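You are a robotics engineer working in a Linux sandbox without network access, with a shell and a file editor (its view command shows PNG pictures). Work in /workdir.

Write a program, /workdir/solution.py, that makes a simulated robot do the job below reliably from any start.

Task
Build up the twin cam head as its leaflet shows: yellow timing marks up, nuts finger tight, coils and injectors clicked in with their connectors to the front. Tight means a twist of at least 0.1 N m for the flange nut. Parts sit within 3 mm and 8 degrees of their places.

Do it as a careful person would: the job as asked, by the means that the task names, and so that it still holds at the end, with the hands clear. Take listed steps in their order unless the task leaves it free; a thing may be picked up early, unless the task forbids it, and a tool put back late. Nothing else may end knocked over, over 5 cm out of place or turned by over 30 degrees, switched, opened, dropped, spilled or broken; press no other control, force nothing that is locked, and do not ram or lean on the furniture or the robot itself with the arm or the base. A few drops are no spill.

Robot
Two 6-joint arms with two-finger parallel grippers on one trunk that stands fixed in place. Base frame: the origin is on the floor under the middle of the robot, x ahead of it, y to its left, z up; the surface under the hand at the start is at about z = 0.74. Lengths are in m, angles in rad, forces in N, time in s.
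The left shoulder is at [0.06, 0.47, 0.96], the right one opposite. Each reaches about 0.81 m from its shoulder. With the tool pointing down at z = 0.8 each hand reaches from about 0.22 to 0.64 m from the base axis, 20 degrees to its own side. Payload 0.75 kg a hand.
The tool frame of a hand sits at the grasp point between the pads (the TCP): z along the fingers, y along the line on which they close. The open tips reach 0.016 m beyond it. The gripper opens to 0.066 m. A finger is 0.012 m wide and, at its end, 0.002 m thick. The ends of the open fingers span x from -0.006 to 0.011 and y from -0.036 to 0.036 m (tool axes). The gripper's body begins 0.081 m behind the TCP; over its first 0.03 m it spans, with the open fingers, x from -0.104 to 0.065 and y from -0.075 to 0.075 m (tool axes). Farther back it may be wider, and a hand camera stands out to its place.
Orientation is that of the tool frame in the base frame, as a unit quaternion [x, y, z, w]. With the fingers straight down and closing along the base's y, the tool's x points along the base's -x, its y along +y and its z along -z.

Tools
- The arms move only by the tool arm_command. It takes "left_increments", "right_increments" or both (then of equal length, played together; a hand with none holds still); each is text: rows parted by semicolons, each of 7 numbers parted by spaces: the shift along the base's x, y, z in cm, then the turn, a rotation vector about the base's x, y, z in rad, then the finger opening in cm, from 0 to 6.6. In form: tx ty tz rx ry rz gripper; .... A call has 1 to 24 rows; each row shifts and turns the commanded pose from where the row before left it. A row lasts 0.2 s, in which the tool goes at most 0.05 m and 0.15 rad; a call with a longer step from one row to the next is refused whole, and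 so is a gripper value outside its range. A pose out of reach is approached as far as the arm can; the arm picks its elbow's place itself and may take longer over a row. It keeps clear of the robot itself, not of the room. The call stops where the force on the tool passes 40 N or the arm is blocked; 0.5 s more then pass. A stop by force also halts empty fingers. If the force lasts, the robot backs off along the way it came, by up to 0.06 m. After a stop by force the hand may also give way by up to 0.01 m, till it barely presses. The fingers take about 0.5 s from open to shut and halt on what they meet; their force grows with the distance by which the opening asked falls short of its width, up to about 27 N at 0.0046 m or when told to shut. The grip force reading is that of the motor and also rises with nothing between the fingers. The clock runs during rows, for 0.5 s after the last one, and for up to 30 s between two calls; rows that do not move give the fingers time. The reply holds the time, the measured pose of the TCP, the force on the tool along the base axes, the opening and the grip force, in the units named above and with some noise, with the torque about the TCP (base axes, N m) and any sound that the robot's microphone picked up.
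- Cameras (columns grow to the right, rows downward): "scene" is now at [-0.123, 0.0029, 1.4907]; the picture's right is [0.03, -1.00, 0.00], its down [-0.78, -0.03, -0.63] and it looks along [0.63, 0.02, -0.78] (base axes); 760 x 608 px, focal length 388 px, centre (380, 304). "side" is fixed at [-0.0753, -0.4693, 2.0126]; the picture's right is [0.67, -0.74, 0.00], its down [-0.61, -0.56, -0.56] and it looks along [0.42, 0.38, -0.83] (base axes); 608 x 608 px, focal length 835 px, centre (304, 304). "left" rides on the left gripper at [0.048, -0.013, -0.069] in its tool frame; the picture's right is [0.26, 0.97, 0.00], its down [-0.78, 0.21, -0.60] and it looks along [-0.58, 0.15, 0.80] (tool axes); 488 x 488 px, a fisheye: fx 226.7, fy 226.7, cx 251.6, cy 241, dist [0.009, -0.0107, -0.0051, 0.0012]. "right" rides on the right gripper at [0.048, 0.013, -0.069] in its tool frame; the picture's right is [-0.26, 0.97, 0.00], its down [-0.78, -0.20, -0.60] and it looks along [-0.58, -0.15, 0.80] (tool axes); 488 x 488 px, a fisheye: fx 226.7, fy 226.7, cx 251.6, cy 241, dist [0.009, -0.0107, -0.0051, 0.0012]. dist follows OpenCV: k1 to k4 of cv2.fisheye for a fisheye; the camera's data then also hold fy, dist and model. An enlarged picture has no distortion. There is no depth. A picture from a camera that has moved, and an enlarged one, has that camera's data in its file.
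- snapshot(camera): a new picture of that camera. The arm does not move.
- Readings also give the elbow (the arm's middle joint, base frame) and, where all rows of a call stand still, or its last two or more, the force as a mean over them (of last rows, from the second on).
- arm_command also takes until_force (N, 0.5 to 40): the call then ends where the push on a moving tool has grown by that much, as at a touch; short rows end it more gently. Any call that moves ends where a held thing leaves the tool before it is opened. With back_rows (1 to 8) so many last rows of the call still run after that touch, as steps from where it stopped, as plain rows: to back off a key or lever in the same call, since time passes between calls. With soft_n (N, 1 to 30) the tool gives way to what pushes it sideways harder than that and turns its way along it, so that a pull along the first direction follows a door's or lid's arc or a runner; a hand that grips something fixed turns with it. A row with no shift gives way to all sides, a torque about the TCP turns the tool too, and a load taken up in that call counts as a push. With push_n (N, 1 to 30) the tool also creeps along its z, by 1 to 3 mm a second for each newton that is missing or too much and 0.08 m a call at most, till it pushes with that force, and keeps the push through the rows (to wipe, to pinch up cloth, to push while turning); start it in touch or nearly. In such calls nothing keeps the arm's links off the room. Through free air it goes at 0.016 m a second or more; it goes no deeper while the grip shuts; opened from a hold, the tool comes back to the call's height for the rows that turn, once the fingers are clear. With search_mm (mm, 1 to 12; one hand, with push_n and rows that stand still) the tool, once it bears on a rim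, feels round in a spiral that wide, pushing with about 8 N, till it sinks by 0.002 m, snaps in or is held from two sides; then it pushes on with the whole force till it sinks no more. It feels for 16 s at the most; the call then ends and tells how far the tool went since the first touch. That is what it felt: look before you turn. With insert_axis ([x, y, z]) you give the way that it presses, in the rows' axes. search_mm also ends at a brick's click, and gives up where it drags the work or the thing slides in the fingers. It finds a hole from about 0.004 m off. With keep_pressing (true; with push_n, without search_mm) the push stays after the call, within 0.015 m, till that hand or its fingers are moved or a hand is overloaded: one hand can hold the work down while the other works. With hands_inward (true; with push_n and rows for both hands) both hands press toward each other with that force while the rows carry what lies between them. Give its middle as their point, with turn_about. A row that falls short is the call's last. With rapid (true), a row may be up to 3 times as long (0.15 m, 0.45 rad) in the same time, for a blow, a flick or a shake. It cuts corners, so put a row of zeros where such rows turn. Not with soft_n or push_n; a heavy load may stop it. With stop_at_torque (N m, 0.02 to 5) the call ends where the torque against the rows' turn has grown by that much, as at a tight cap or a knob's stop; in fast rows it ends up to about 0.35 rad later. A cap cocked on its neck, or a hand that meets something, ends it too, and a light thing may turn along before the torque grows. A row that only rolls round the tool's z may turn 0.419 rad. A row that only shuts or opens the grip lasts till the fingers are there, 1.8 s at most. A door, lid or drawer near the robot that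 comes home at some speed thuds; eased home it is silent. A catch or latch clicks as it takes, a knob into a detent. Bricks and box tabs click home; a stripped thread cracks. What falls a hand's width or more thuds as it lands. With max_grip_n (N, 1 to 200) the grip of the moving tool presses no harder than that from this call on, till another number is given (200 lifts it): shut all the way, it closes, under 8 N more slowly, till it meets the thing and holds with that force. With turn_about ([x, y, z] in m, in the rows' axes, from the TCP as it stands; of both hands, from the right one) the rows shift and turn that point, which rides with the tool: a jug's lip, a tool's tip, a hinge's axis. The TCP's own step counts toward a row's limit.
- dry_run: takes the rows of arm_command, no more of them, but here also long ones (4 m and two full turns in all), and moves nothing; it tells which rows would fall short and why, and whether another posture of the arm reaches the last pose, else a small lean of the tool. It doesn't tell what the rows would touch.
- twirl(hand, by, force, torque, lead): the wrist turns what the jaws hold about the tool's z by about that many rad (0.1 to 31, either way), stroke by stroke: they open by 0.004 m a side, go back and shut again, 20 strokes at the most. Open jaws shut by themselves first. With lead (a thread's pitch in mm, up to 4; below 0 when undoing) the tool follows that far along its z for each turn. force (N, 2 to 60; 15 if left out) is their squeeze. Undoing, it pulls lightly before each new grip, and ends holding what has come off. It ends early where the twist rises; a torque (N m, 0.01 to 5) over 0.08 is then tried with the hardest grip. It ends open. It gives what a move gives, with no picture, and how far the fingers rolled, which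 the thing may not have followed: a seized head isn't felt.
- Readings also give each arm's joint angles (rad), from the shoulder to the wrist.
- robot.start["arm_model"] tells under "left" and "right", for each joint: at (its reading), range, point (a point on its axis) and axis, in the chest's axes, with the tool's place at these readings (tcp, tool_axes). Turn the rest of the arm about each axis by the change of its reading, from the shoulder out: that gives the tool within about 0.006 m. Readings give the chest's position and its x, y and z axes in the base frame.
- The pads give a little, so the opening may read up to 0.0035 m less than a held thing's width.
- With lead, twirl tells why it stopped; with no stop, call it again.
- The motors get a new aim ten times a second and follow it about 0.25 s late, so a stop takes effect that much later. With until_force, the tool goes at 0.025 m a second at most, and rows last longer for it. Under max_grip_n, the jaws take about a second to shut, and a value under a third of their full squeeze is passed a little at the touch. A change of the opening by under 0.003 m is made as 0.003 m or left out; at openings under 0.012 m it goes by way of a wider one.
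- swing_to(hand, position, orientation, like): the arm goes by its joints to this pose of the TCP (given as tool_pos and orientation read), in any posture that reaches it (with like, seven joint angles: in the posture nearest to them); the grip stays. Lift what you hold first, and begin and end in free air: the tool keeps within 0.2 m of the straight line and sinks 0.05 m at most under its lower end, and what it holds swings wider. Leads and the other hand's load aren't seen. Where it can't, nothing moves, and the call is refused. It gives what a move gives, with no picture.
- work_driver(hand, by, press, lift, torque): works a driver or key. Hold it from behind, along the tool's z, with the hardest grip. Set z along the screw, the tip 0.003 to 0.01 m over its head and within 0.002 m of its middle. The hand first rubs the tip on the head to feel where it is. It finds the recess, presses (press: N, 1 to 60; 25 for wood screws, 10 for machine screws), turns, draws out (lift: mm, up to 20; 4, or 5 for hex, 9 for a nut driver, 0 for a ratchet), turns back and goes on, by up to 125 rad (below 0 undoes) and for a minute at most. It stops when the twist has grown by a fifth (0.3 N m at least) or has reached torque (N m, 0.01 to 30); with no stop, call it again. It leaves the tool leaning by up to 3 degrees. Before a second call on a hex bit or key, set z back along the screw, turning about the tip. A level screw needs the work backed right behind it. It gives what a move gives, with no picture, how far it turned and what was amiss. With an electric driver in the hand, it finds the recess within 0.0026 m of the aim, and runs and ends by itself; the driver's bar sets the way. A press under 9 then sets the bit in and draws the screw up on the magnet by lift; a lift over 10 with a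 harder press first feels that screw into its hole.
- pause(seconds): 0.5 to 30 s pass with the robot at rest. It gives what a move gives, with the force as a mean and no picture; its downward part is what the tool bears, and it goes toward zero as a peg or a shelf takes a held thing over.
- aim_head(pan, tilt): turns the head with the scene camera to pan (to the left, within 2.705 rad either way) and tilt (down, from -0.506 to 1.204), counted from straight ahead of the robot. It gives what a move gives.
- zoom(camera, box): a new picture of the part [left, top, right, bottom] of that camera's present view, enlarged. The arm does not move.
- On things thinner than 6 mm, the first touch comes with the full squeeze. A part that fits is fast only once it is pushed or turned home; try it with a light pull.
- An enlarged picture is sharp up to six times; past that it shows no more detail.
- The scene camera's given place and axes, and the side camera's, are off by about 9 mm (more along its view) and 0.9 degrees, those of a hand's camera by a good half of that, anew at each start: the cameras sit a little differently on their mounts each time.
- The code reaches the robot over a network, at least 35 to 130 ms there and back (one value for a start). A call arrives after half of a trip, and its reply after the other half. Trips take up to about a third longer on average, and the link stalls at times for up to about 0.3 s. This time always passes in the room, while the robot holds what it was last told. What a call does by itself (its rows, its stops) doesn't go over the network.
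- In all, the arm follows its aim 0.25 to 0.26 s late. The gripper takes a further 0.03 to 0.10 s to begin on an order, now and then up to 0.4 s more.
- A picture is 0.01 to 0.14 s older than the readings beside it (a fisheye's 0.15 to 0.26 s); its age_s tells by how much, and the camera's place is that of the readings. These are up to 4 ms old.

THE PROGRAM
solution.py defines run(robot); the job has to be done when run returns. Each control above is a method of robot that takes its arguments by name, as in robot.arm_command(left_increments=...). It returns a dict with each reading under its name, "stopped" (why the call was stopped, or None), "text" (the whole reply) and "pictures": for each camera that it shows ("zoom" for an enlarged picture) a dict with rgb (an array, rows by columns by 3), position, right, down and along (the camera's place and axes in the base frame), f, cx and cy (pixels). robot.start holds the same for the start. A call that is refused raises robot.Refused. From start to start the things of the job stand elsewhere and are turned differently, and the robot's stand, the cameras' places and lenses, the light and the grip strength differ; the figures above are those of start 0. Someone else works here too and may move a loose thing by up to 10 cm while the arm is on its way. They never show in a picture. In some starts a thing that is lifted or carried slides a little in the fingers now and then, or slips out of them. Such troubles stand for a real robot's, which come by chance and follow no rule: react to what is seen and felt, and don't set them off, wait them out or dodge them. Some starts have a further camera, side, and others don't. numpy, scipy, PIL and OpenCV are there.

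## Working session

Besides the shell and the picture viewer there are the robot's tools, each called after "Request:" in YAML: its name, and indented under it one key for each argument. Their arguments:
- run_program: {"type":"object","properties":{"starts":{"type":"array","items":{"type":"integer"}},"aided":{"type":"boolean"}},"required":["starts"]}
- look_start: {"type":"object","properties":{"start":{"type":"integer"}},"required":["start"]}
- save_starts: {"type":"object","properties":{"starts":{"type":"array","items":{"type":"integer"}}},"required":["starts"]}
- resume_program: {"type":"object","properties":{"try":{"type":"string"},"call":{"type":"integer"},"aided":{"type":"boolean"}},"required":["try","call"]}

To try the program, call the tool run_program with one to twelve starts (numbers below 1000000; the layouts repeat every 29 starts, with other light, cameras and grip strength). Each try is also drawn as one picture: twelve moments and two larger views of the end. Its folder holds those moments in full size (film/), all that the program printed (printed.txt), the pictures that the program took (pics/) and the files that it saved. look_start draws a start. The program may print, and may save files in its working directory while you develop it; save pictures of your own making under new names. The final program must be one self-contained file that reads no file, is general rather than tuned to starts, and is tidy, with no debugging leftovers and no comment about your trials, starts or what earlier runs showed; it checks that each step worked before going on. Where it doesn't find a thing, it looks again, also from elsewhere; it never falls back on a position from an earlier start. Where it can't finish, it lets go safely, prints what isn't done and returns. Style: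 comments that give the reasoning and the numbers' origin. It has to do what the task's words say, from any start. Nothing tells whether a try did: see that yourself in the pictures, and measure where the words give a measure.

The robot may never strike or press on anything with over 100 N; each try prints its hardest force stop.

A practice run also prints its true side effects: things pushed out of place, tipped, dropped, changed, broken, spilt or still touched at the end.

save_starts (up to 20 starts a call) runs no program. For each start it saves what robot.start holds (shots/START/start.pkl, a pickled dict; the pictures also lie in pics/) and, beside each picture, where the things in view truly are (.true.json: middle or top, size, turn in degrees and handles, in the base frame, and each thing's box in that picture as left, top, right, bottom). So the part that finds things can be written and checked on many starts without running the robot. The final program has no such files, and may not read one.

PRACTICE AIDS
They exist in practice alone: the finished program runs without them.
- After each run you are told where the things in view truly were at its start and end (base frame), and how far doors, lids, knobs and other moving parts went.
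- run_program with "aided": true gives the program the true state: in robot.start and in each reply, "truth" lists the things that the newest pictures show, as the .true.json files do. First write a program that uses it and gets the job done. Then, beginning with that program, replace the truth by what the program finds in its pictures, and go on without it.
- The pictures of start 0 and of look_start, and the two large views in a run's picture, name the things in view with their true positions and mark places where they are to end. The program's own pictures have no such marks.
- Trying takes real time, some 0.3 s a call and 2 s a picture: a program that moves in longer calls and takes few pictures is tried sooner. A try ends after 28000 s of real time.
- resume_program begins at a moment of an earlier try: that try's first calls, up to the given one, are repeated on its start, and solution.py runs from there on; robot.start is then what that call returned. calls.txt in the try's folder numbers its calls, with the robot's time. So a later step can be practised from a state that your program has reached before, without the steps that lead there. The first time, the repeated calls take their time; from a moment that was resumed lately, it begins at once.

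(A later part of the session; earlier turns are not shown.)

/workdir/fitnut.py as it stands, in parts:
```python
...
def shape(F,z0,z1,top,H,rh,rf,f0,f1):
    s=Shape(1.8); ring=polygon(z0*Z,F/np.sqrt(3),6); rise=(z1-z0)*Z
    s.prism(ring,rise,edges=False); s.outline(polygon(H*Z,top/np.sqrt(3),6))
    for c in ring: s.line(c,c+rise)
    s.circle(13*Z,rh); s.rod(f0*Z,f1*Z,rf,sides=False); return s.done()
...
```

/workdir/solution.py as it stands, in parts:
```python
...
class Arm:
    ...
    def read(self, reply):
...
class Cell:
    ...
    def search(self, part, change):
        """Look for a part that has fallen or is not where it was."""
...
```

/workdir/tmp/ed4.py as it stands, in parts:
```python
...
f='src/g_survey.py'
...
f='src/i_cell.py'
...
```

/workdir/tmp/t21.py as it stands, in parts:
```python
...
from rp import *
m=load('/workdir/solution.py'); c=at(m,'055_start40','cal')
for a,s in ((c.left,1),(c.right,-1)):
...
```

Request:
run_program:
  starts: [102,103,104,106,109,111,112,113,153,155]
  aided: false

```text
start 102: the program ran to its end; ended at 2773 s after 1513 calls; force stops 1, the hardest at 40 N; side effects: none; picture: runs/082_start102/film.png
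truly, at the start (base frame, m): bucket tappet middle [0.525, 0.325, 0.755], turned -90.0 degrees; bucket tappet middle [0.525, 0.377, 0.755], turned -90.0 degrees; bucket tappet middle [0.525, 0.429, 0.755], turned -90.0 degrees; bucket tappet middle [0.525, 0.481, 0.755], turned -90.0 degrees; bucket tappet middle [0.581, 0.325, 0.755], turned -90.0 degrees; bucket tappet middle [0.581, 0.377, 0.755], turned -90.0 degrees; bucket tappet middle [0.581, 0.429, 0.755], turned -90.0 degrees; bucket tappet middle [0.581, 0.481, 0.755], turned -90.0 degrees; blue banded camshaft middle [0.619, -0.18, 0.773], turned -90.0 degrees; red banded camshaft middle [0.683, -0.18, 0.773], turned -90.0 degrees; bearing bridge middle [0.546, -0.137, 0.749], turned -2.0 degrees; bearing bridge middle [0.408, -0.003, 0.749], turned 34.0 degrees; flange nut middle [0.433, -0.166, 0.746], turned -92.0 degrees; flange nut middle [0.452, -0.248, 0.746], turned -83.0 degrees; flange nut middle [0.404, -0.29, 0.746], turned -85.0 degrees; ignition coil middle [0.649, 0.325, 0.796], turned -90.0 degrees
truly, at the end (base frame, m): bucket tappet middle [0.55, 0.064, 0.823], turned -89.0 degrees; bucket tappet middle [0.55, 0.099, 0.823], turned -105.0 degrees; bucket tappet middle [0.55, 0.151, 0.823], turned -119.0 degrees; bucket tappet middle [0.55, 0.187, 0.823], turned -165.0 degrees; bucket tappet middle [0.64, 0.063, 0.823], turned -90.0 degrees; bucket tappet middle [0.64, 0.099, 0.823], turned 180.0 degrees; bucket tappet middle [0.64, 0.151, 0.823], turned -74.0 degrees; bucket tappet middle [0.64, 0.187, 0.823], turned -135.0 degrees; blue banded camshaft middle [0.55, 0.13, 0.85], turned -90.0 degrees; red banded camshaft middle [0.64, 0.13, 0.85], turned -90.0 degrees; bearing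 bridge middle [0.595, 0.221, 0.859], turned 90.0 degrees; bearing bridge middle [0.596, 0.03, 0.859], turned 90.0 degrees; flange nut middle [0.525, 0.03, 0.875], turned -86.0 degrees; flange nut middle [0.525, 0.22, 0.875], turned -11.0 degrees; flange nut middle [0.665, 0.22, 0.875], turned -4.0 degrees; flange nut middle [0.665, 0.03, 0.875], turned 96.0 degrees
The head is built.

start 103: the program ran to its end; ended at 2694 s after 1411 calls; force stops 0; side effects: none; picture: runs/082_start103/film.png
truly, at the start (base frame, m): bucket tappet middle [0.525, 0.325, 0.755], turned -90.0 degrees; bucket tappet middle [0.525, 0.377, 0.755], turned -90.0 degrees; bucket tappet middle [0.525, 0.429, 0.755], turned -90.0 degrees; bucket tappet middle [0.525, 0.481, 0.755], turned -90.0 degrees; bucket tappet middle [0.581, 0.325, 0.755], turned -90.0 degrees; bucket tappet middle [0.581, 0.377, 0.755], turned -90.0 degrees; bucket tappet middle [0.581, 0.429, 0.755], turned -90.0 degrees; bucket tappet middle [0.581, 0.481, 0.755], turned -90.0 degrees; blue banded camshaft middle [0.619, -0.18, 0.773], turned -90.0 degrees; red banded camshaft middle [0.683, -0.18, 0.773], turned -90.0 degrees; bearing bridge middle [0.463, -0.081, 0.749], turned 1.0 degrees; bearing bridge middle [0.421, -0.073, 0.749], turned 2.0 degrees; flange nut middle [0.471, -0.26, 0.746], turned -61.0 degrees; flange nut middle [0.545, -0.331, 0.746], turned -72.0 degrees; flange nut middle [0.565, -0.265, 0.746], turned -104.0 degrees; flange nut middle [0.474, -0.309, 0.746], turned -111.0 degrees
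truly, at the end (base frame, m): bucket tappet middle [0.55, 0.063, 0.823], turned -87.0 degrees; bucket tappet middle [0.55, 0.099, 0.823], turned -165.0 degrees; bucket tappet middle [0.55, 0.151, 0.823], turned -120.0 degrees; bucket tappet middle [0.55, 0.187, 0.823], turned -167.0 degrees; bucket tappet middle [0.64, 0.063, 0.823], turned -91.0 degrees; bucket tappet middle [0.64, 0.099, 0.823], turned 180.0 degrees; bucket tappet middle [0.64, 0.151, 0.823], turned -146.0 degrees; bucket tappet middle [0.64, 0.188, 0.823], turned -106.0 degrees; blue banded camshaft middle [0.55, 0.131, 0.85], turned -90.0 degrees; red banded camshaft middle [0.64, 0.13, 0.85], turned -90.0 degrees; bearing bridge middle [0.595, 0.22, 0.859], turned 90.0 degrees; bearing bridge middle [0.596, 0.03, 0.859], turned 90.0 degrees; flange nut middle [0.665, 0.03, 0.875], turned 48.0 degrees; flange nut middle [0.665, 0.22, 0.875], turned 2.0 degrees; flange nut middle [0.525, 0.22, 0.875], turned 47.0 degrees; flange nut middle [0.525, 0.03, 0.875], turned 32.0 degrees
Setback: the nut is not where it was.
The head is built.

start 104: the program ran to its end; ended at 2850 s after 1509 calls; force stops 0; side effects: none; picture: runs/082_start104/film.png
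truly, at the start (base frame, m): bucket tappet middle [0.525, 0.325, 0.755], turned -90.0 degrees; bucket tappet middle [0.525, 0.377, 0.755], turned -90.0 degrees; bucket tappet middle [0.525, 0.428, 0.755], turned -101.0 degrees; bucket tappet middle [0.525, 0.481, 0.755], turned -90.0 degrees; bucket tappet middle [0.581, 0.325, 0.755], turned -90.0 degrees; bucket tappet middle [0.581, 0.377, 0.755], turned -90.0 degrees; bucket tappet middle [0.581, 0.429, 0.755], turned -90.0 degrees; bucket tappet middle [0.581, 0.481, 0.755], turned -90.0 degrees; blue banded camshaft middle [0.619, -0.18, 0.773], turned -90.0 degrees; red banded camshaft middle [0.683, -0.18, 0.773], turned -90.0 degrees; bearing bridge middle [0.442, -0.073, 0.749], turned 11.0 degrees; bearing bridge middle [0.503, -0.109, 0.749], turned -8.0 degrees; flange nut middle [0.561, -0.132, 0.746], turned -104.0 degrees; flange nut middle [0.529, -0.342, 0.746], turned -95.0 degrees; flange nut middle [0.382, -0.178, 0.746], turned -84.0 degrees; flange nut middle [0.482, -0.316, 0.746], turned -130.0 degrees
truly, at the end (base frame, m): bucket tappet middle [0.55, 0.063, 0.823], turned -90.0 degrees; bucket tappet middle [0.55, 0.099, 0.823], turned -166.0 degrees; bucket tappet middle [0.55, 0.151, 0.823], turned -131.0 degrees; bucket tappet middle [0.55, 0.187, 0.823], turned -165.0 degrees; bucket tappet middle [0.64, 0.063, 0.823], turned -89.0 degrees; bucket tappet middle [0.64, 0.099, 0.823], turned -180.0 degrees; bucket tappet middle [0.64, 0.151, 0.823], turned -76.0 degrees; bucket tappet middle [0.64, 0.187, 0.823], turned -84.0 degrees; blue banded camshaft middle [0.55, 0.131, 0.85], turned -90.0 degrees; red banded camshaft middle [0.64, 0.131, 0.85], turned -90.0 degrees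; bearing bridge middle [0.596, 0.03, 0.859], turned 90.0 degrees; bearing bridge middle [0.595, 0.221, 0.859], turned 90.0 degrees; flange nut middle [0.525, 0.22, 0.875], turned -12.0 degrees; flange nut middle [0.665, 0.22, 0.875], turned 2.0 degrees; flange nut middle [0.665, 0.03, 0.875], turned 150.0 degrees; flange nut middle [0.525, 0.03, 0.875], turned -88.0 degrees
Setback: the camshaft slipped out of the fingers.
Setback: the camshaft slipped out of the fingers.
Setback: the nut has slid in the fingers.
Setback: the coil slipped out of the fingers.
The head is built.

start 106: the program ran to its end; ended at 2643 s after 1421 calls; force stops 0; side effects: none; picture: runs/082_start106/film.png
truly, at the start (base frame, m): bucket tappet middle [0.525, 0.325, 0.755], turned -90.0 degrees; bucket tappet middle [0.525, 0.377, 0.755], turned -90.0 degrees; bucket tappet middle [0.525, 0.429, 0.755], turned -90.0 degrees; bucket tappet middle [0.525, 0.481, 0.755], turned -90.0 degrees; bucket tappet middle [0.581, 0.325, 0.755], turned -90.0 degrees; bucket tappet middle [0.581, 0.377, 0.755], turned -90.0 degrees; bucket tappet middle [0.581, 0.429, 0.755], turned -90.0 degrees; bucket tappet middle [0.581, 0.481, 0.755], turned -90.0 degrees; blue banded camshaft middle [0.619, -0.18, 0.773], turned -90.0 degrees; red banded camshaft middle [0.683, -0.18, 0.773], turned -90.0 degrees; bearing bridge middle [0.558, -0.145, 0.749], turned -5.0 degrees; bearing bridge middle [0.48, -0.121, 0.749], turned -15.0 degrees; flange nut middle [0.55, -0.253, 0.746], turned -88.0 degrees; flange nut middle [0.45, -0.278, 0.746], turned -108.0 degrees; flange nut middle [0.418, -0.229, 0.746], turned -104.0 degrees; flange nut middle [0.623, -0.345, 0.746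], turned -58.0 degrees
truly, at the end (base frame, m): bucket tappet middle [0.55, 0.063, 0.823], turned -89.0 degrees; bucket tappet middle [0.55, 0.099, 0.823], turned -162.0 degrees; bucket tappet middle [0.55, 0.151, 0.823], turned -119.0 degrees; bucket tappet middle [0.55, 0.187, 0.823], turned -164.0 degrees; bucket tappet middle [0.64, 0.063, 0.823], turned -92.0 degrees; bucket tappet middle [0.64, 0.099, 0.823], turned -106.0 degrees; bucket tappet middle [0.64, 0.151, 0.823], turned -150.0 degrees; bucket tappet middle [0.64, 0.187, 0.823], turned -105.0 degrees; blue banded camshaft middle [0.55, 0.131, 0.85], turned -90.0 degrees; red banded camshaft middle [0.64, 0.13, 0.85], turned -90.0 degrees; bearing bridge middle [0.596, 0.22, 0.859], turned 90.0 degrees; bearing bridge middle [0.596, 0.03, 0.859], turned 90.0 degrees; flange nut middle [0.665, 0.22, 0.875], turned 114.0 degrees; flange nut middle [0.525, 0.03, 0.875], turned 32.0 degrees; flange nut middle [0.665, 0.03, 0.875], turned 51.0 degrees; flange nut middle [0.525, 0.22, 0.875], turned 48.0 degrees
Setback: the coil slipped out of the fingers.
The head is built.

start 109: the program ran to its end; ended at 2794 s after 1497 calls; force stops 0; side effects: none; picture: runs/082_start109/film.png
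truly, at the start (base frame, m): bucket tappet middle [0.525, 0.325, 0.755], turned -90.0 degrees; bucket tappet middle [0.525, 0.377, 0.755], turned -90.0 degrees; bucket tappet middle [0.525, 0.429, 0.755], turned -90.0 degrees; bucket tappet middle [0.525, 0.481, 0.755], turned -90.0 degrees; bucket tappet middle [0.581, 0.325, 0.755], turned -90.0 degrees; bucket tappet middle [0.581, 0.377, 0.755], turned -90.0 degrees; bucket tappet middle [0.581, 0.429, 0.755], turned -90.0 degrees; bucket tappet middle [0.581, 0.481, 0.755], turned -90.0 degrees; blue banded camshaft middle [0.619, -0.18, 0.773], turned -90.0 degrees; red banded camshaft middle [0.683, -0.18, 0.773], turned -90.0 degrees; bearing bridge middle [0.469, -0.133, 0.749], turned -3.0 degrees; bearing bridge middle [0.38, -0.051, 0.749], turned 29.0 degrees; flange nut middle [0.514, -0.174, 0.746], turned -67.0 degrees; flange nut middle [0.47, -0.335, 0.746], turned -55.0 degrees; flange nut middle [0.528, -0.244, 0.746], turned -85.0 degrees; flange nut middle [0.6, -0.338, 0.746], turned -79.0 degrees
truly, at the end (base frame, m): bucket tappet middle [0.55, 0.063, 0.823], turned -89.0 degrees; bucket tappet middle [0.55, 0.099, 0.823], turned -165.0 degrees; bucket tappet middle [0.55, 0.151, 0.823], turned -118.0 degrees; bucket tappet middle [0.55, 0.187, 0.823], turned -165.0 degrees; bucket tappet middle [0.64, 0.063, 0.823], turned -89.0 degrees; bucket tappet middle [0.64, 0.099, 0.823], turned -179.0 degrees; bucket tappet middle [0.64, 0.151, 0.823], turned -75.0 degrees; bucket tappet middle [0.64, 0.187, 0.823], turned -87.0 degrees; blue banded camshaft middle [0.55, 0.13, 0.85], turned -90.0 degrees; red banded camshaft middle [0.64, 0.13, 0.85], turned -90.0 degrees; bearing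 bridge middle [0.595, 0.22, 0.859], turned 90.0 degrees; bearing bridge middle [0.596, 0.03, 0.859], turned 90.0 degrees; flange nut middle [0.525, 0.03, 0.875], turned -26.0 degrees; flange nut middle [0.665, 0.03, 0.875], turned 109.0 degrees; flange nut middle [0.665, 0.22, 0.875], turned 3.0 degrees; flange nut middle [0.525, 0.22, 0.875], turned 47.0 degrees
Setback: the camshaft slipped out of the fingers.
Setback: the fingers do not get to the nut.
The head is built.

start 111: the program ran to its end; ended at 2832 s after 1482 calls; force stops 0; side effects: none; picture: runs/082_start111/film.png
truly, at the start (base frame, m): bucket tappet middle [0.525, 0.325, 0.755], turned -90.0 degrees; bucket tappet middle [0.525, 0.377, 0.755], turned -90.0 degrees; bucket tappet middle [0.525, 0.429, 0.755], turned -90.0 degrees; bucket tappet middle [0.525, 0.481, 0.755], turned -90.0 degrees; bucket tappet middle [0.581, 0.325, 0.755], turned -90.0 degrees; bucket tappet middle [0.581, 0.377, 0.755], turned -90.0 degrees; bucket tappet middle [0.581, 0.429, 0.755], turned -90.0 degrees; bucket tappet middle [0.581, 0.481, 0.755], turned -90.0 degrees; blue banded camshaft middle [0.619, -0.18, 0.773], turned -90.0 degrees; red banded camshaft middle [0.683, -0.18, 0.773], turned -90.0 degrees; bearing bridge middle [0.557, -0.145, 0.749], turned 1.0 degrees; bearing bridge middle [0.39, -0.044, 0.749], turned 15.0 degrees; flange nut middle [0.502, -0.195, 0.746], turned -87.0 degrees; flange nut middle [0.599, -0.346, 0.746], turned -119.0 degrees; flange nut middle [0.467, -0.256, 0.746], turned -106.0 degrees; flange nut middle [0.444, -0.331, 0.746], turned -72.0 degrees
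truly, at the end (base frame, m): bucket tappet middle [0.55, 0.063, 0.823], turned -168.0 degrees; bucket tappet middle [0.55, 0.099, 0.823], turned -90.0 degrees; bucket tappet middle [0.55, 0.151, 0.823], turned -120.0 degrees; bucket tappet middle [0.55, 0.187, 0.823], turned -164.0 degrees; bucket tappet middle [0.64, 0.063, 0.823], turned -90.0 degrees; bucket tappet middle [0.64, 0.099, 0.823], turned -105.0 degrees; bucket tappet middle [0.64, 0.151, 0.823], turned -149.0 degrees; bucket tappet middle [0.64, 0.187, 0.823], turned -105.0 degrees; blue banded camshaft middle [0.55, 0.131, 0.85], turned -90.0 degrees; red banded camshaft middle [0.64, 0.13, 0.85], turned -90.0 degrees; bearing bridge middle [0.595, 0.22, 0.859], turned -90.0 degrees; bearing bridge middle [0.596, 0.03, 0.859], turned 90.0 degrees; flange nut middle [0.665, 0.22, 0.875], turned 123.0 degrees; flange nut middle [0.525, 0.22, 0.875], turned -9.0 degrees; flange nut middle [0.525, 0.03, 0.875], turned 34.0 degrees; flange nut middle [0.665, 0.03, 0.875], turned 110.0 degrees
Setback: the bridge slipped out of the fingers.
Setback: the nut is not where it was.
Setback: the nut has slid in the fingers.
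The head is built.

start 112: the program ran to its end; ended at 2824 s after 1498 calls; force stops 2, the hardest at 40 N; side effects: none; picture: runs/082_start112/film.png
truly, at the start (base frame, m): bucket tappet middle [0.525, 0.325, 0.755], turned -90.0 degrees; bucket tappet middle [0.525, 0.377, 0.755], turned -90.0 degrees; bucket tappet middle [0.525, 0.429, 0.755], turned -90.0 degrees; bucket tappet middle [0.525, 0.481, 0.755], turned -90.0 degrees; bucket tappet middle [0.581, 0.325, 0.755], turned -90.0 degrees; bucket tappet middle [0.581, 0.377, 0.755], turned -90.0 degrees; bucket tappet middle [0.581, 0.429, 0.755], turned -90.0 degrees; bucket tappet middle [0.581, 0.481, 0.755], turned -90.0 degrees; blue banded camshaft middle [0.619, -0.18, 0.773], turned -90.0 degrees; red banded camshaft middle [0.683, -0.18, 0.773], turned -90.0 degrees; bearing bridge middle [0.559, -0.132, 0.749], turned 2.0 degrees; bearing bridge middle [0.382, -0.013, 0.749], turned -30.0 degrees; flange nut middle [0.468, -0.13, 0.746], turned -107.0 degrees; flange nut middle [0.428, -0.185, 0.746], turned -74.0 degrees; flange nut middle [0.551, -0.268, 0.746], turned -102.0 degrees; flange nut middle [0.488, -0.185, 0.746], turned -122.0 degrees
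truly, at the end (base frame, m): bucket tappet middle [0.55, 0.063, 0.823], turned -89.0 degrees; bucket tappet middle [0.55, 0.099, 0.823], turned -165.0 degrees; bucket tappet middle [0.55, 0.151, 0.823], turned -120.0 degrees; bucket tappet middle [0.55, 0.187, 0.823], turned -165.0 degrees; bucket tappet middle [0.64, 0.063, 0.823], turned -90.0 degrees; bucket tappet middle [0.64, 0.099, 0.823], turned -177.0 degrees; bucket tappet middle [0.64, 0.151, 0.823], turned -77.0 degrees; bucket tappet middle [0.64, 0.187, 0.823], turned -90.0 degrees; blue banded camshaft middle [0.55, 0.13, 0.85], turned -90.0 degrees; red banded camshaft middle [0.64, 0.13, 0.85], turned -90.0 degrees; bearing bridge middle [0.595, 0.22, 0.859], turned 90.0 degrees; bearing bridge middle [0.596, 0.03, 0.859], turned 90.0 degrees; flange nut middle [0.525, 0.03, 0.875], turned -86.0 degrees; flange nut middle [0.665, 0.03, 0.875], turned 110.0 degrees; flange nut middle [0.525, 0.22, 0.875], turned -8.0 degrees; flange nut middle [0.665, 0.22, 0.875], turned -57.0 degrees
Setback: the left arm was stopped on its way.
Setback: the left arm was stopped on its way.
The head is built.

start 113: the program ran to its end; ended at 2949 s after 1595 calls; force stops 0; side effects: none; picture: runs/082_start113/film.png
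truly, at the start (base frame, m): bucket tappet middle [0.525, 0.325, 0.755], turned -90.0 degrees; bucket tappet middle [0.525, 0.377, 0.755], turned -90.0 degrees; bucket tappet middle [0.525, 0.429, 0.755], turned -90.0 degrees; bucket tappet middle [0.525, 0.481, 0.755], turned -90.0 degrees; bucket tappet middle [0.581, 0.325, 0.755], turned -90.0 degrees; bucket tappet middle [0.581, 0.377, 0.755], turned -90.0 degrees; bucket tappet middle [0.581, 0.429, 0.755], turned -90.0 degrees; bucket tappet middle [0.581, 0.481, 0.755], turned -90.0 degrees; blue banded camshaft middle [0.619, -0.18, 0.773], turned -90.0 degrees; red banded camshaft middle [0.683, -0.18, 0.773], turned -90.0 degrees; bearing bridge middle [0.558, -0.133, 0.749], turned 4.0 degrees; bearing bridge middle [0.395, 0.003, 0.749], turned -22.0 degrees; flange nut middle [0.456, -0.134, 0.746], turned -119.0 degrees; flange nut middle [0.498, -0.196, 0.746], turned -66.0 degrees; flange nut middle [0.468, -0.285, 0.746], turned -98.0 degrees; flange nut middle [0.56, -0.32, 0.746], turned -102.0 degrees
truly, at the end (base frame, m): bucket tappet middle [0.55, 0.063, 0.823], turned -90.0 degrees; bucket tappet middle [0.55, 0.099, 0.823], turned -150.0 degrees; bucket tappet middle [0.55, 0.151, 0.823], turned -120.0 degrees; bucket tappet middle [0.55, 0.187, 0.823], turned -166.0 degrees; bucket tappet middle [0.64, 0.063, 0.823], turned -74.0 degrees; bucket tappet middle [0.64, 0.099, 0.823], turned -178.0 degrees; bucket tappet middle [0.64, 0.151, 0.823], turned -151.0 degrees; bucket tappet middle [0.64, 0.187, 0.823], turned -76.0 degrees; blue banded camshaft middle [0.55, 0.13, 0.85], turned -90.0 degrees; red banded camshaft middle [0.64, 0.13, 0.85], turned -90.0 degrees; bearing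 bridge middle [0.596, 0.22, 0.859], turned 90.0 degrees; bearing bridge middle [0.596, 0.03, 0.859], turned 90.0 degrees; flange nut middle [0.665, 0.03, 0.875], turned -134.0 degrees; flange nut middle [0.665, 0.22, 0.875], turned -11.0 degrees; flange nut middle [0.525, 0.03, 0.875], turned 93.0 degrees; flange nut middle [0.525, 0.22, 0.875], turned 47.0 degrees
Setback: the fingers do not get to the camshaft.
Setback: the bridge is not where it was.
Setback: the fingers do not get to the nut.
Setback: the fingers do not get to the nut.
Setback: the fingers missed the nut.
The head is built.

start 153: the program ran to its end; ended at 3108 s after 1668 calls; force stops 0; side effects: none; picture: runs/082_start153/film.png
truly, at the start (base frame, m): bucket tappet middle [0.525, 0.325, 0.755], turned -90.0 degrees; bucket tappet middle [0.525, 0.377, 0.755], turned -90.0 degrees; bucket tappet middle [0.525, 0.429, 0.755], turned -90.0 degrees; bucket tappet middle [0.525, 0.481, 0.755], turned -90.0 degrees; bucket tappet middle [0.581, 0.325, 0.755], turned -90.0 degrees; bucket tappet middle [0.581, 0.377, 0.755], turned -90.0 degrees; bucket tappet middle [0.581, 0.429, 0.755], turned -90.0 degrees; bucket tappet middle [0.581, 0.481, 0.755], turned -90.0 degrees; blue banded camshaft middle [0.619, -0.18, 0.773], turned -90.0 degrees; red banded camshaft middle [0.683, -0.18, 0.773], turned -90.0 degrees; bearing bridge middle [0.555, -0.102, 0.749], turned 5.0 degrees; bearing bridge middle [0.445, -0.106, 0.749], turned -34.0 degrees; flange nut middle [0.489, -0.212, 0.746], turned -97.0 degrees; flange nut middle [0.561, -0.292, 0.746], turned -107.0 degrees; flange nut middle [0.408, -0.205, 0.746], turned -89.0 degrees; flange nut middle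 [0.494, -0.292, 0.746], turned -63.0 degrees
truly, at the end (base frame, m): bucket tappet middle [0.55, 0.063, 0.823], turned -166.0 degrees; bucket tappet middle [0.55, 0.099, 0.823], turned -88.0 degrees; bucket tappet middle [0.55, 0.151, 0.823], turned -120.0 degrees; bucket tappet middle [0.55, 0.187, 0.823], turned 180.0 degrees; bucket tappet middle [0.64, 0.063, 0.823], turned -90.0 degrees; bucket tappet middle [0.64, 0.099, 0.823], turned -105.0 degrees; bucket tappet middle [0.64, 0.151, 0.823], turned -148.0 degrees; bucket tappet middle [0.64, 0.187, 0.823], turned -104.0 degrees; blue banded camshaft middle [0.55, 0.13, 0.85], turned -90.0 degrees; red banded camshaft middle [0.64, 0.13, 0.85], turned -90.0 degrees; bearing bridge middle [0.595, 0.22, 0.859], turned 90.0 degrees; bearing bridge middle [0.596, 0.03, 0.859], turned 90.0 degrees; flange nut middle [0.525, 0.03, 0.875], turned 32.0 degrees; flange nut middle [0.525, 0.22, 0.875], turned -65.0 degrees; flange nut middle [0.665, 0.03, 0.875], turned 47.0 degrees; flange nut middle [0.665, 0.22, 0.875], turned 113.0 degrees
Setback: the injector does not go in.
Setback: the injector does not go in.
The head is built.

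start 155: the program ran to its end; ended at 2945 s after 1590 calls; force stops 0; side effects: none; picture: runs/082_start155/film.png
truly, at the start (base frame, m): bucket tappet middle [0.525, 0.325, 0.755], turned -90.0 degrees; bucket tappet middle [0.525, 0.377, 0.755], turned -90.0 degrees; bucket tappet middle [0.525, 0.429, 0.755], turned -90.0 degrees; bucket tappet middle [0.525, 0.481, 0.755], turned -90.0 degrees; bucket tappet middle [0.581, 0.325, 0.755], turned -90.0 degrees; bucket tappet middle [0.581, 0.377, 0.755], turned -90.0 degrees; bucket tappet middle [0.581, 0.429, 0.755], turned -90.0 degrees; bucket tappet middle [0.581, 0.481, 0.755], turned -90.0 degrees; blue banded camshaft middle [0.619, -0.18, 0.773], turned -90.0 degrees; red banded camshaft middle [0.683, -0.18, 0.773], turned -90.0 degrees; bearing bridge middle [0.473, -0.126, 0.749], turned -1.0 degrees; bearing bridge middle [0.531, -0.121, 0.749], turned -3.0 degrees; flange nut middle [0.546, -0.26, 0.746], turned -106.0 degrees; flange nut middle [0.614, -0.337, 0.746], turned -107.0 degrees; flange nut middle [0.4, -0.183, 0.746], turned -73.0 degrees; flange nut middle [0.429, -0.265, 0.746], turned -59.0 degrees
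truly, at the end (base frame, m): bucket tappet middle [0.55, 0.063, 0.823], turned -84.0 degrees; bucket tappet middle [0.55, 0.099, 0.823], turned -163.0 degrees; bucket tappet middle [0.55, 0.151, 0.823], turned -120.0 degrees; bucket tappet middle [0.55, 0.187, 0.823], turned -165.0 degrees; bucket tappet middle [0.64, 0.063, 0.823], turned -91.0 degrees; bucket tappet middle [0.64, 0.099, 0.823], turned -105.0 degrees; bucket tappet middle [0.64, 0.151, 0.823], turned -149.0 degrees; bucket tappet middle [0.64, 0.187, 0.823], turned -105.0 degrees; blue banded camshaft middle [0.55, 0.13, 0.85], turned -90.0 degrees; red banded camshaft middle [0.64, 0.13, 0.85], turned -90.0 degrees; bearing bridge middle [0.595, 0.03, 0.859], turned 90.0 degrees; bearing bridge middle [0.595, 0.22, 0.859], turned 90.0 degrees; flange nut middle [0.665, 0.22, 0.875], turned 64.0 degrees; flange nut middle [0.525, 0.22, 0.875], turned -9.0 degrees; flange nut middle [0.665, 0.03, 0.875], turned 107.0 degrees; flange nut middle [0.525, 0.03, 0.875], turned 95.0 degrees
Setback: the tappet does not go in.
Setback: the bridge slipped out of the fingers.
Setback: the bridge slipped out of the fingers.
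Setback: the fingers do not get to the nut.
Setback: the fingers do not get to the nut.
Setback: the fingers do not get to the nut.
The head is built.
```

```bash
cd /workdir; cat tmp/ends.py; ls runs/082_start102 runs/082_start102/film; ls runs/082_start102/pics | tail -12
```

```text
"""Montage: for each run the last scene overview (cropped to the head) and the hand's last two pictures; then frees the disk."""
import sys,os,glob,json,cv2,numpy as np
rows=[]
for run in sys.argv[1:]:
    if not os.path.exists(run+'/end.jpg'):
        fs=sorted(glob.glob(run+'/pics/*.png'),key=lambda f:int(os.path.basename(f).split('_')[0]))
        ims=[cv2.imread(f) for f in fs[-80:]]
        k=max(i for i,(f,im) in enumerate(zip(fs[-80:],ims)) if 'left' in f)
        sc=[im for im in ims if im.shape[1]==760]; ov=sc[-1][19:589] if os.path.exists(run+"/log.txt") else sc[-2][0:330,100:540]
        row=np.hstack([cv2.resize(ov,(587,440),interpolation=cv2.INTER_CUBIC),cv2.resize(ims[k],(440,440))])
        cv2.putText(row,os.path.basename(run),(5,20),0,0.7,(0,0,255),2); cv2.imwrite(run+'/end.jpg',row)
    rows.append(cv2.imread(run+'/end.jpg'))
if len(rows)%2 and len(rows)>2: rows.append(rows[0]*0)
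cv2.imwrite('tmp/a.jpg',np.vstack(rows) if len(rows)<=2 else np.vstack([np.hstack(rows[i:i+2]) for i in range(0,len(rows),2)]))
runs/082_start102:
calls.txt
film
film.png
pics
printed.txt
solution.py

runs/082_start102/film:
00_0s.png
01_58s.png
02_131s.png
03_257s.png
04_426s.png
05_672s.png
06_972s.png
07_1195s.png
08_1475s.png
09_1911s.png
10_2355s.png
11_2773s.png
975_left.json
975_left.png
976_zoom.json
976_zoom.png
984_left.json
984_left.png
985_zoom.json
985_zoom.png
993_left.json
993_left.png
994_zoom.json
994_zoom.png
```

View /workdir/runs/082_start153/film.png

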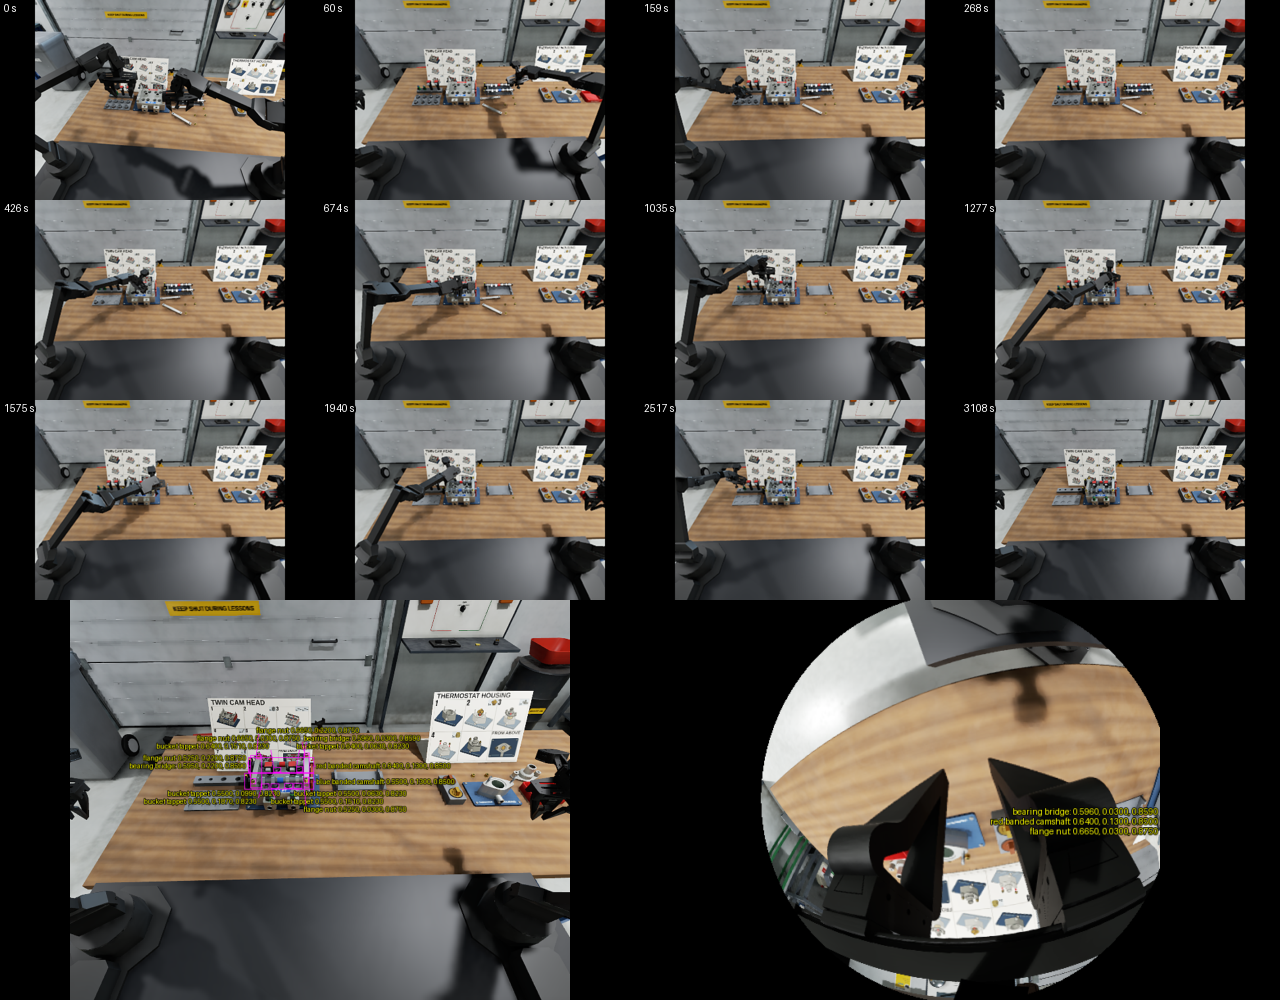

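```bash
cd /workdir; python3 tmp/ends.py runs/082_start10[2346] runs/082_start109 runs/082_start111; cp tmp/a.jpg tmp/ends_082a.jpg; python3 tmp/ends.py runs/082_start11[23] runs/082_start15*; cp tmp/a.jpg tmp/ends_082b.jpg
```

```text
(no output)
```

View /workdir/tmp/ends_082a.jpg

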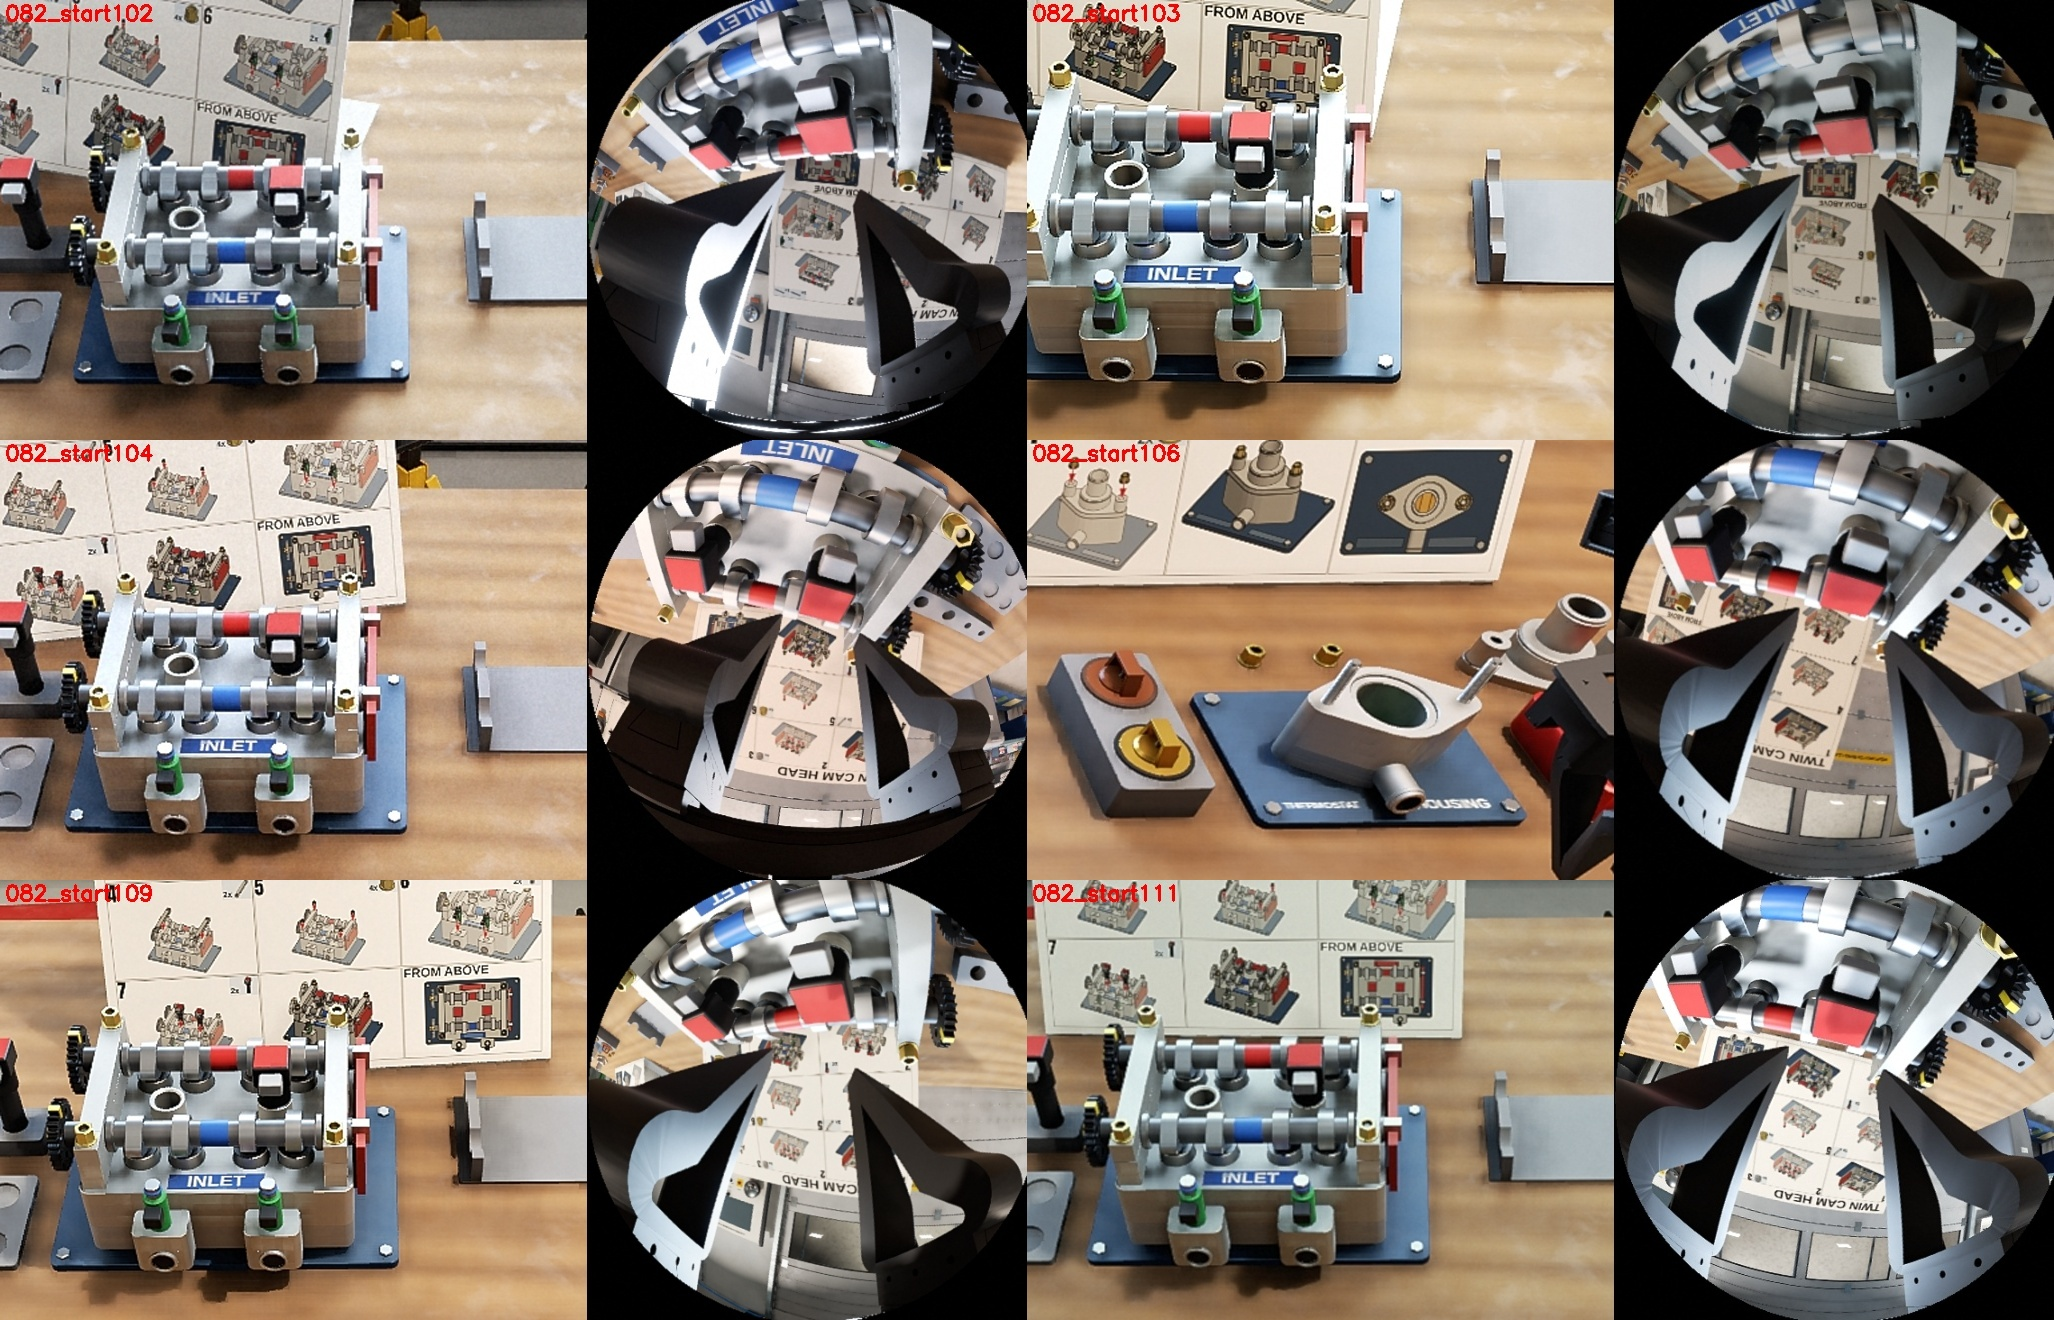

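View /workdir/tmp/ends_082b.jpg

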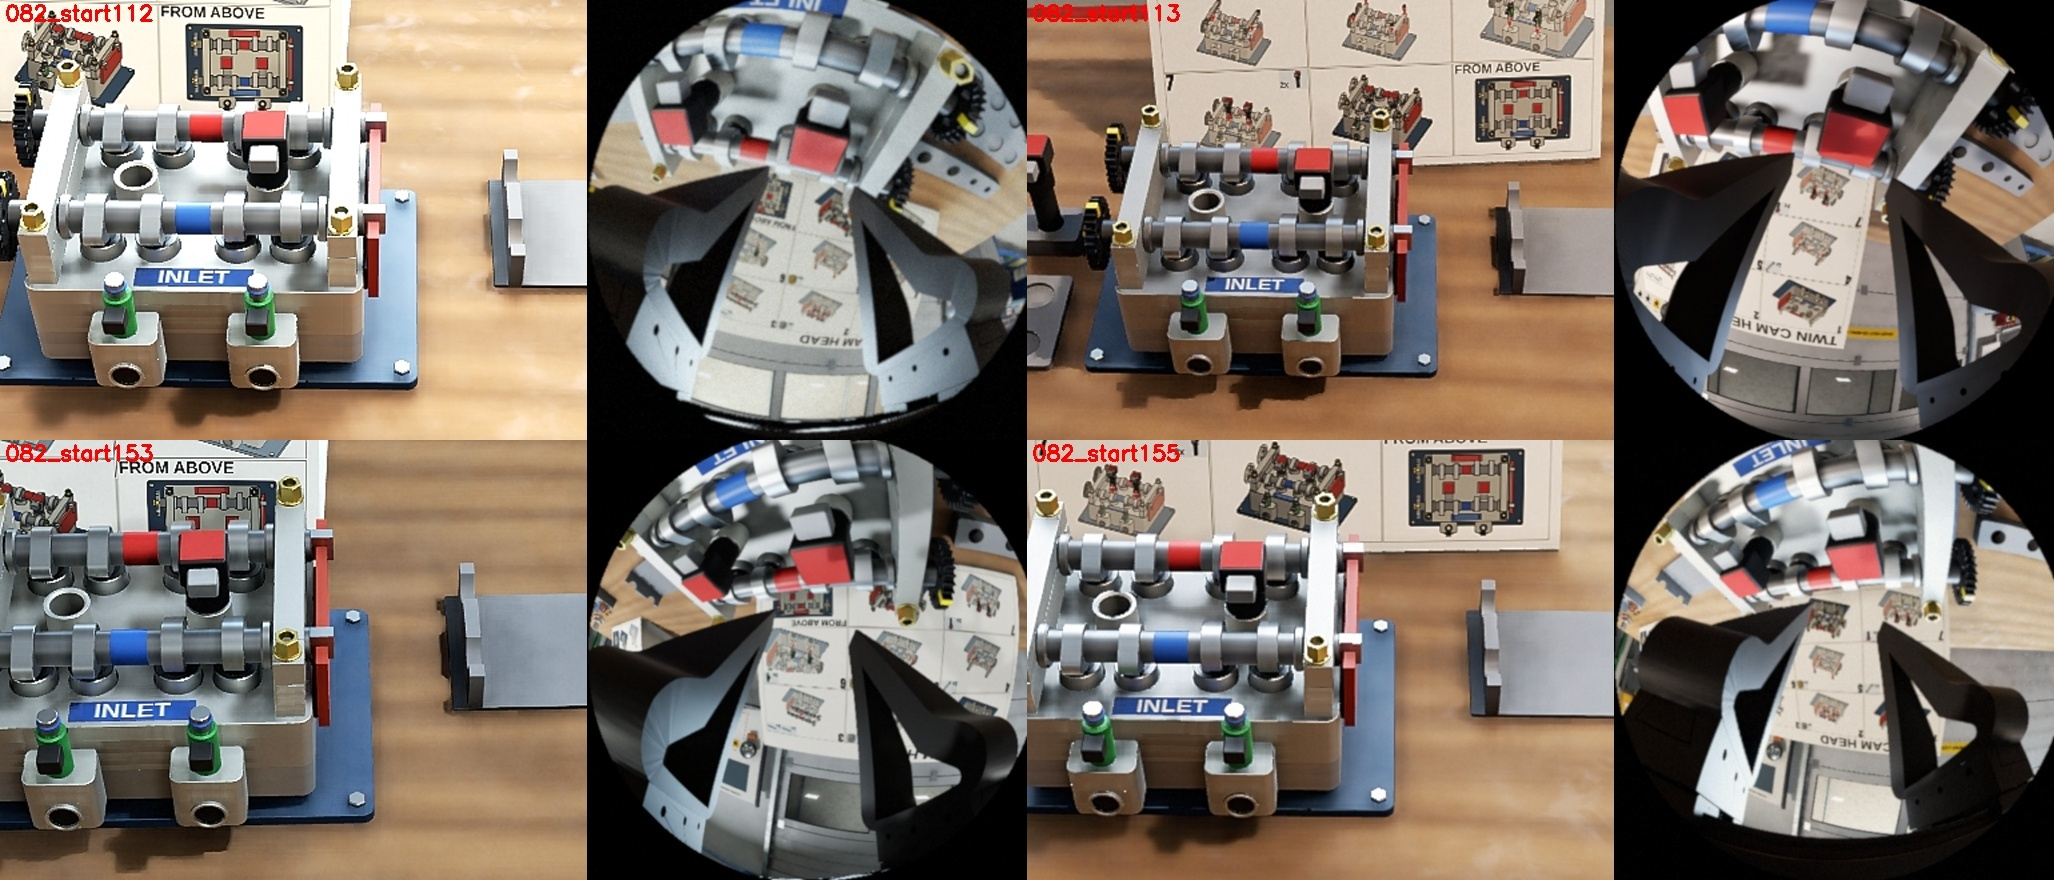

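```bash
cd /workdir; python3 - <<'E'
import glob,cv2,numpy as np
t=[]
for r in sorted(glob.glob('runs/082_*')):
    im=cv2.imread(sorted(glob.glob(r+'/film/*.png'))[-1]); h,w=im.shape[:2]
    c=cv2.resize(im[int(.33*h):int(.58*h),int(.31*w):int(.53*w)],None,fx=3,fy=3,interpolation=cv2.INTER_LANCZOS4)
    c=cv2.resize(c,(480,436)); cv2.putText(c,r[-3:],(5,20),0,0.7,(0,0,255),2); t.append(c)
fs=sorted(glob.glob('runs/082_start106/pics/*.png'),key=lambda f:int(f.split('/')[-1].split('_')[0]))[-80:]
sc=[im for im in map(cv2.imread,fs) if im.shape[1]==760]
t+= [cv2.resize(sc[k],(480,436)) for k in(-3,-4)]
cv2.imwrite('tmp/ends_082c.jpg',np.vstack([np.hstack(t[i:i+4]) for i in(0,4,8)]))
E
cmp solution.py old/final_082.py && cmp solution.py runs/082_start155/solution.py && echo same
python3 - <<'E'
import tokenize,re,ast
s=open('/workdir/solution.py').read()
print(ast.get_docstring(ast.parse(s)))
for t in tokenize.generate_tokens(open('/workdir/solution.py').readline):
    if t.type in(tokenize.COMMENT,tokenize.STRING) and re.search(r'\b(starts?|runs?|trials?|practice|debug|TODO|earlier|truth|observed|tuned|layout)\b',t.string,re.I): print(t.start[0],t.string[:200].replace('\n',' '))
E
grep -n "^import\|^from\|print(" solution.py
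```

```text
same
Builds the twin cam head in its leaflet's order: tappets, camshafts, bridges, nuts, injectors, coils.

The parts have about a millimetre of play, while the arms' readings are off by several and their joints stick.  So:
- every thing is found by fitting the edges of its shape to pictures (Shape, Fit, Plan);
- each hand finds itself the same way, from its camera's view of the kit (Calibration, sight);
- each move allows for the joints' sag and friction (Drive, Arm);
- each step ends with a look or a click that shows it worked, and is otherwise begun again from what is then to be
  seen, which also brings back parts that have slipped or been moved (Cell, Job).
440 """The quality, marked down where the pictures' edges run along the expected ones less well than `crisp`.         Fine clutter, such as the leaflet's drawings, has an edge near every point, but in any
1308 """Up, across and down to the goal, no higher than clears the obstacles.  Where the wrist would     come straight or run into its stop on the straight way across, the joints turn evenly instead."""
1513 "Trial"
1858 """The grasp that serves best at all these places of the part; earlier ones are preferred."""
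11:import copy
12:import itertools
13:from collections import namedtuple
14:from functools import cached_property
16:import cv2
17:import numpy as np
18:from scipy.fft import fft2, ifft2
19:from scipy.linalg import block_diag
20:from scipy.ndimage import minimum_filter1d
21:from scipy.spatial.transform import Rotation
2569:                print(f"Setback: {trouble}.")
2591:                print(f"Setback: {trouble}.")
2613:        print(f"Stopped: {trouble}.")
2616:        print("The head is built.")
2618:        print("Not done:", ", ".join(part.name for _, part, _ in todo) if todo else "all of the job")
```

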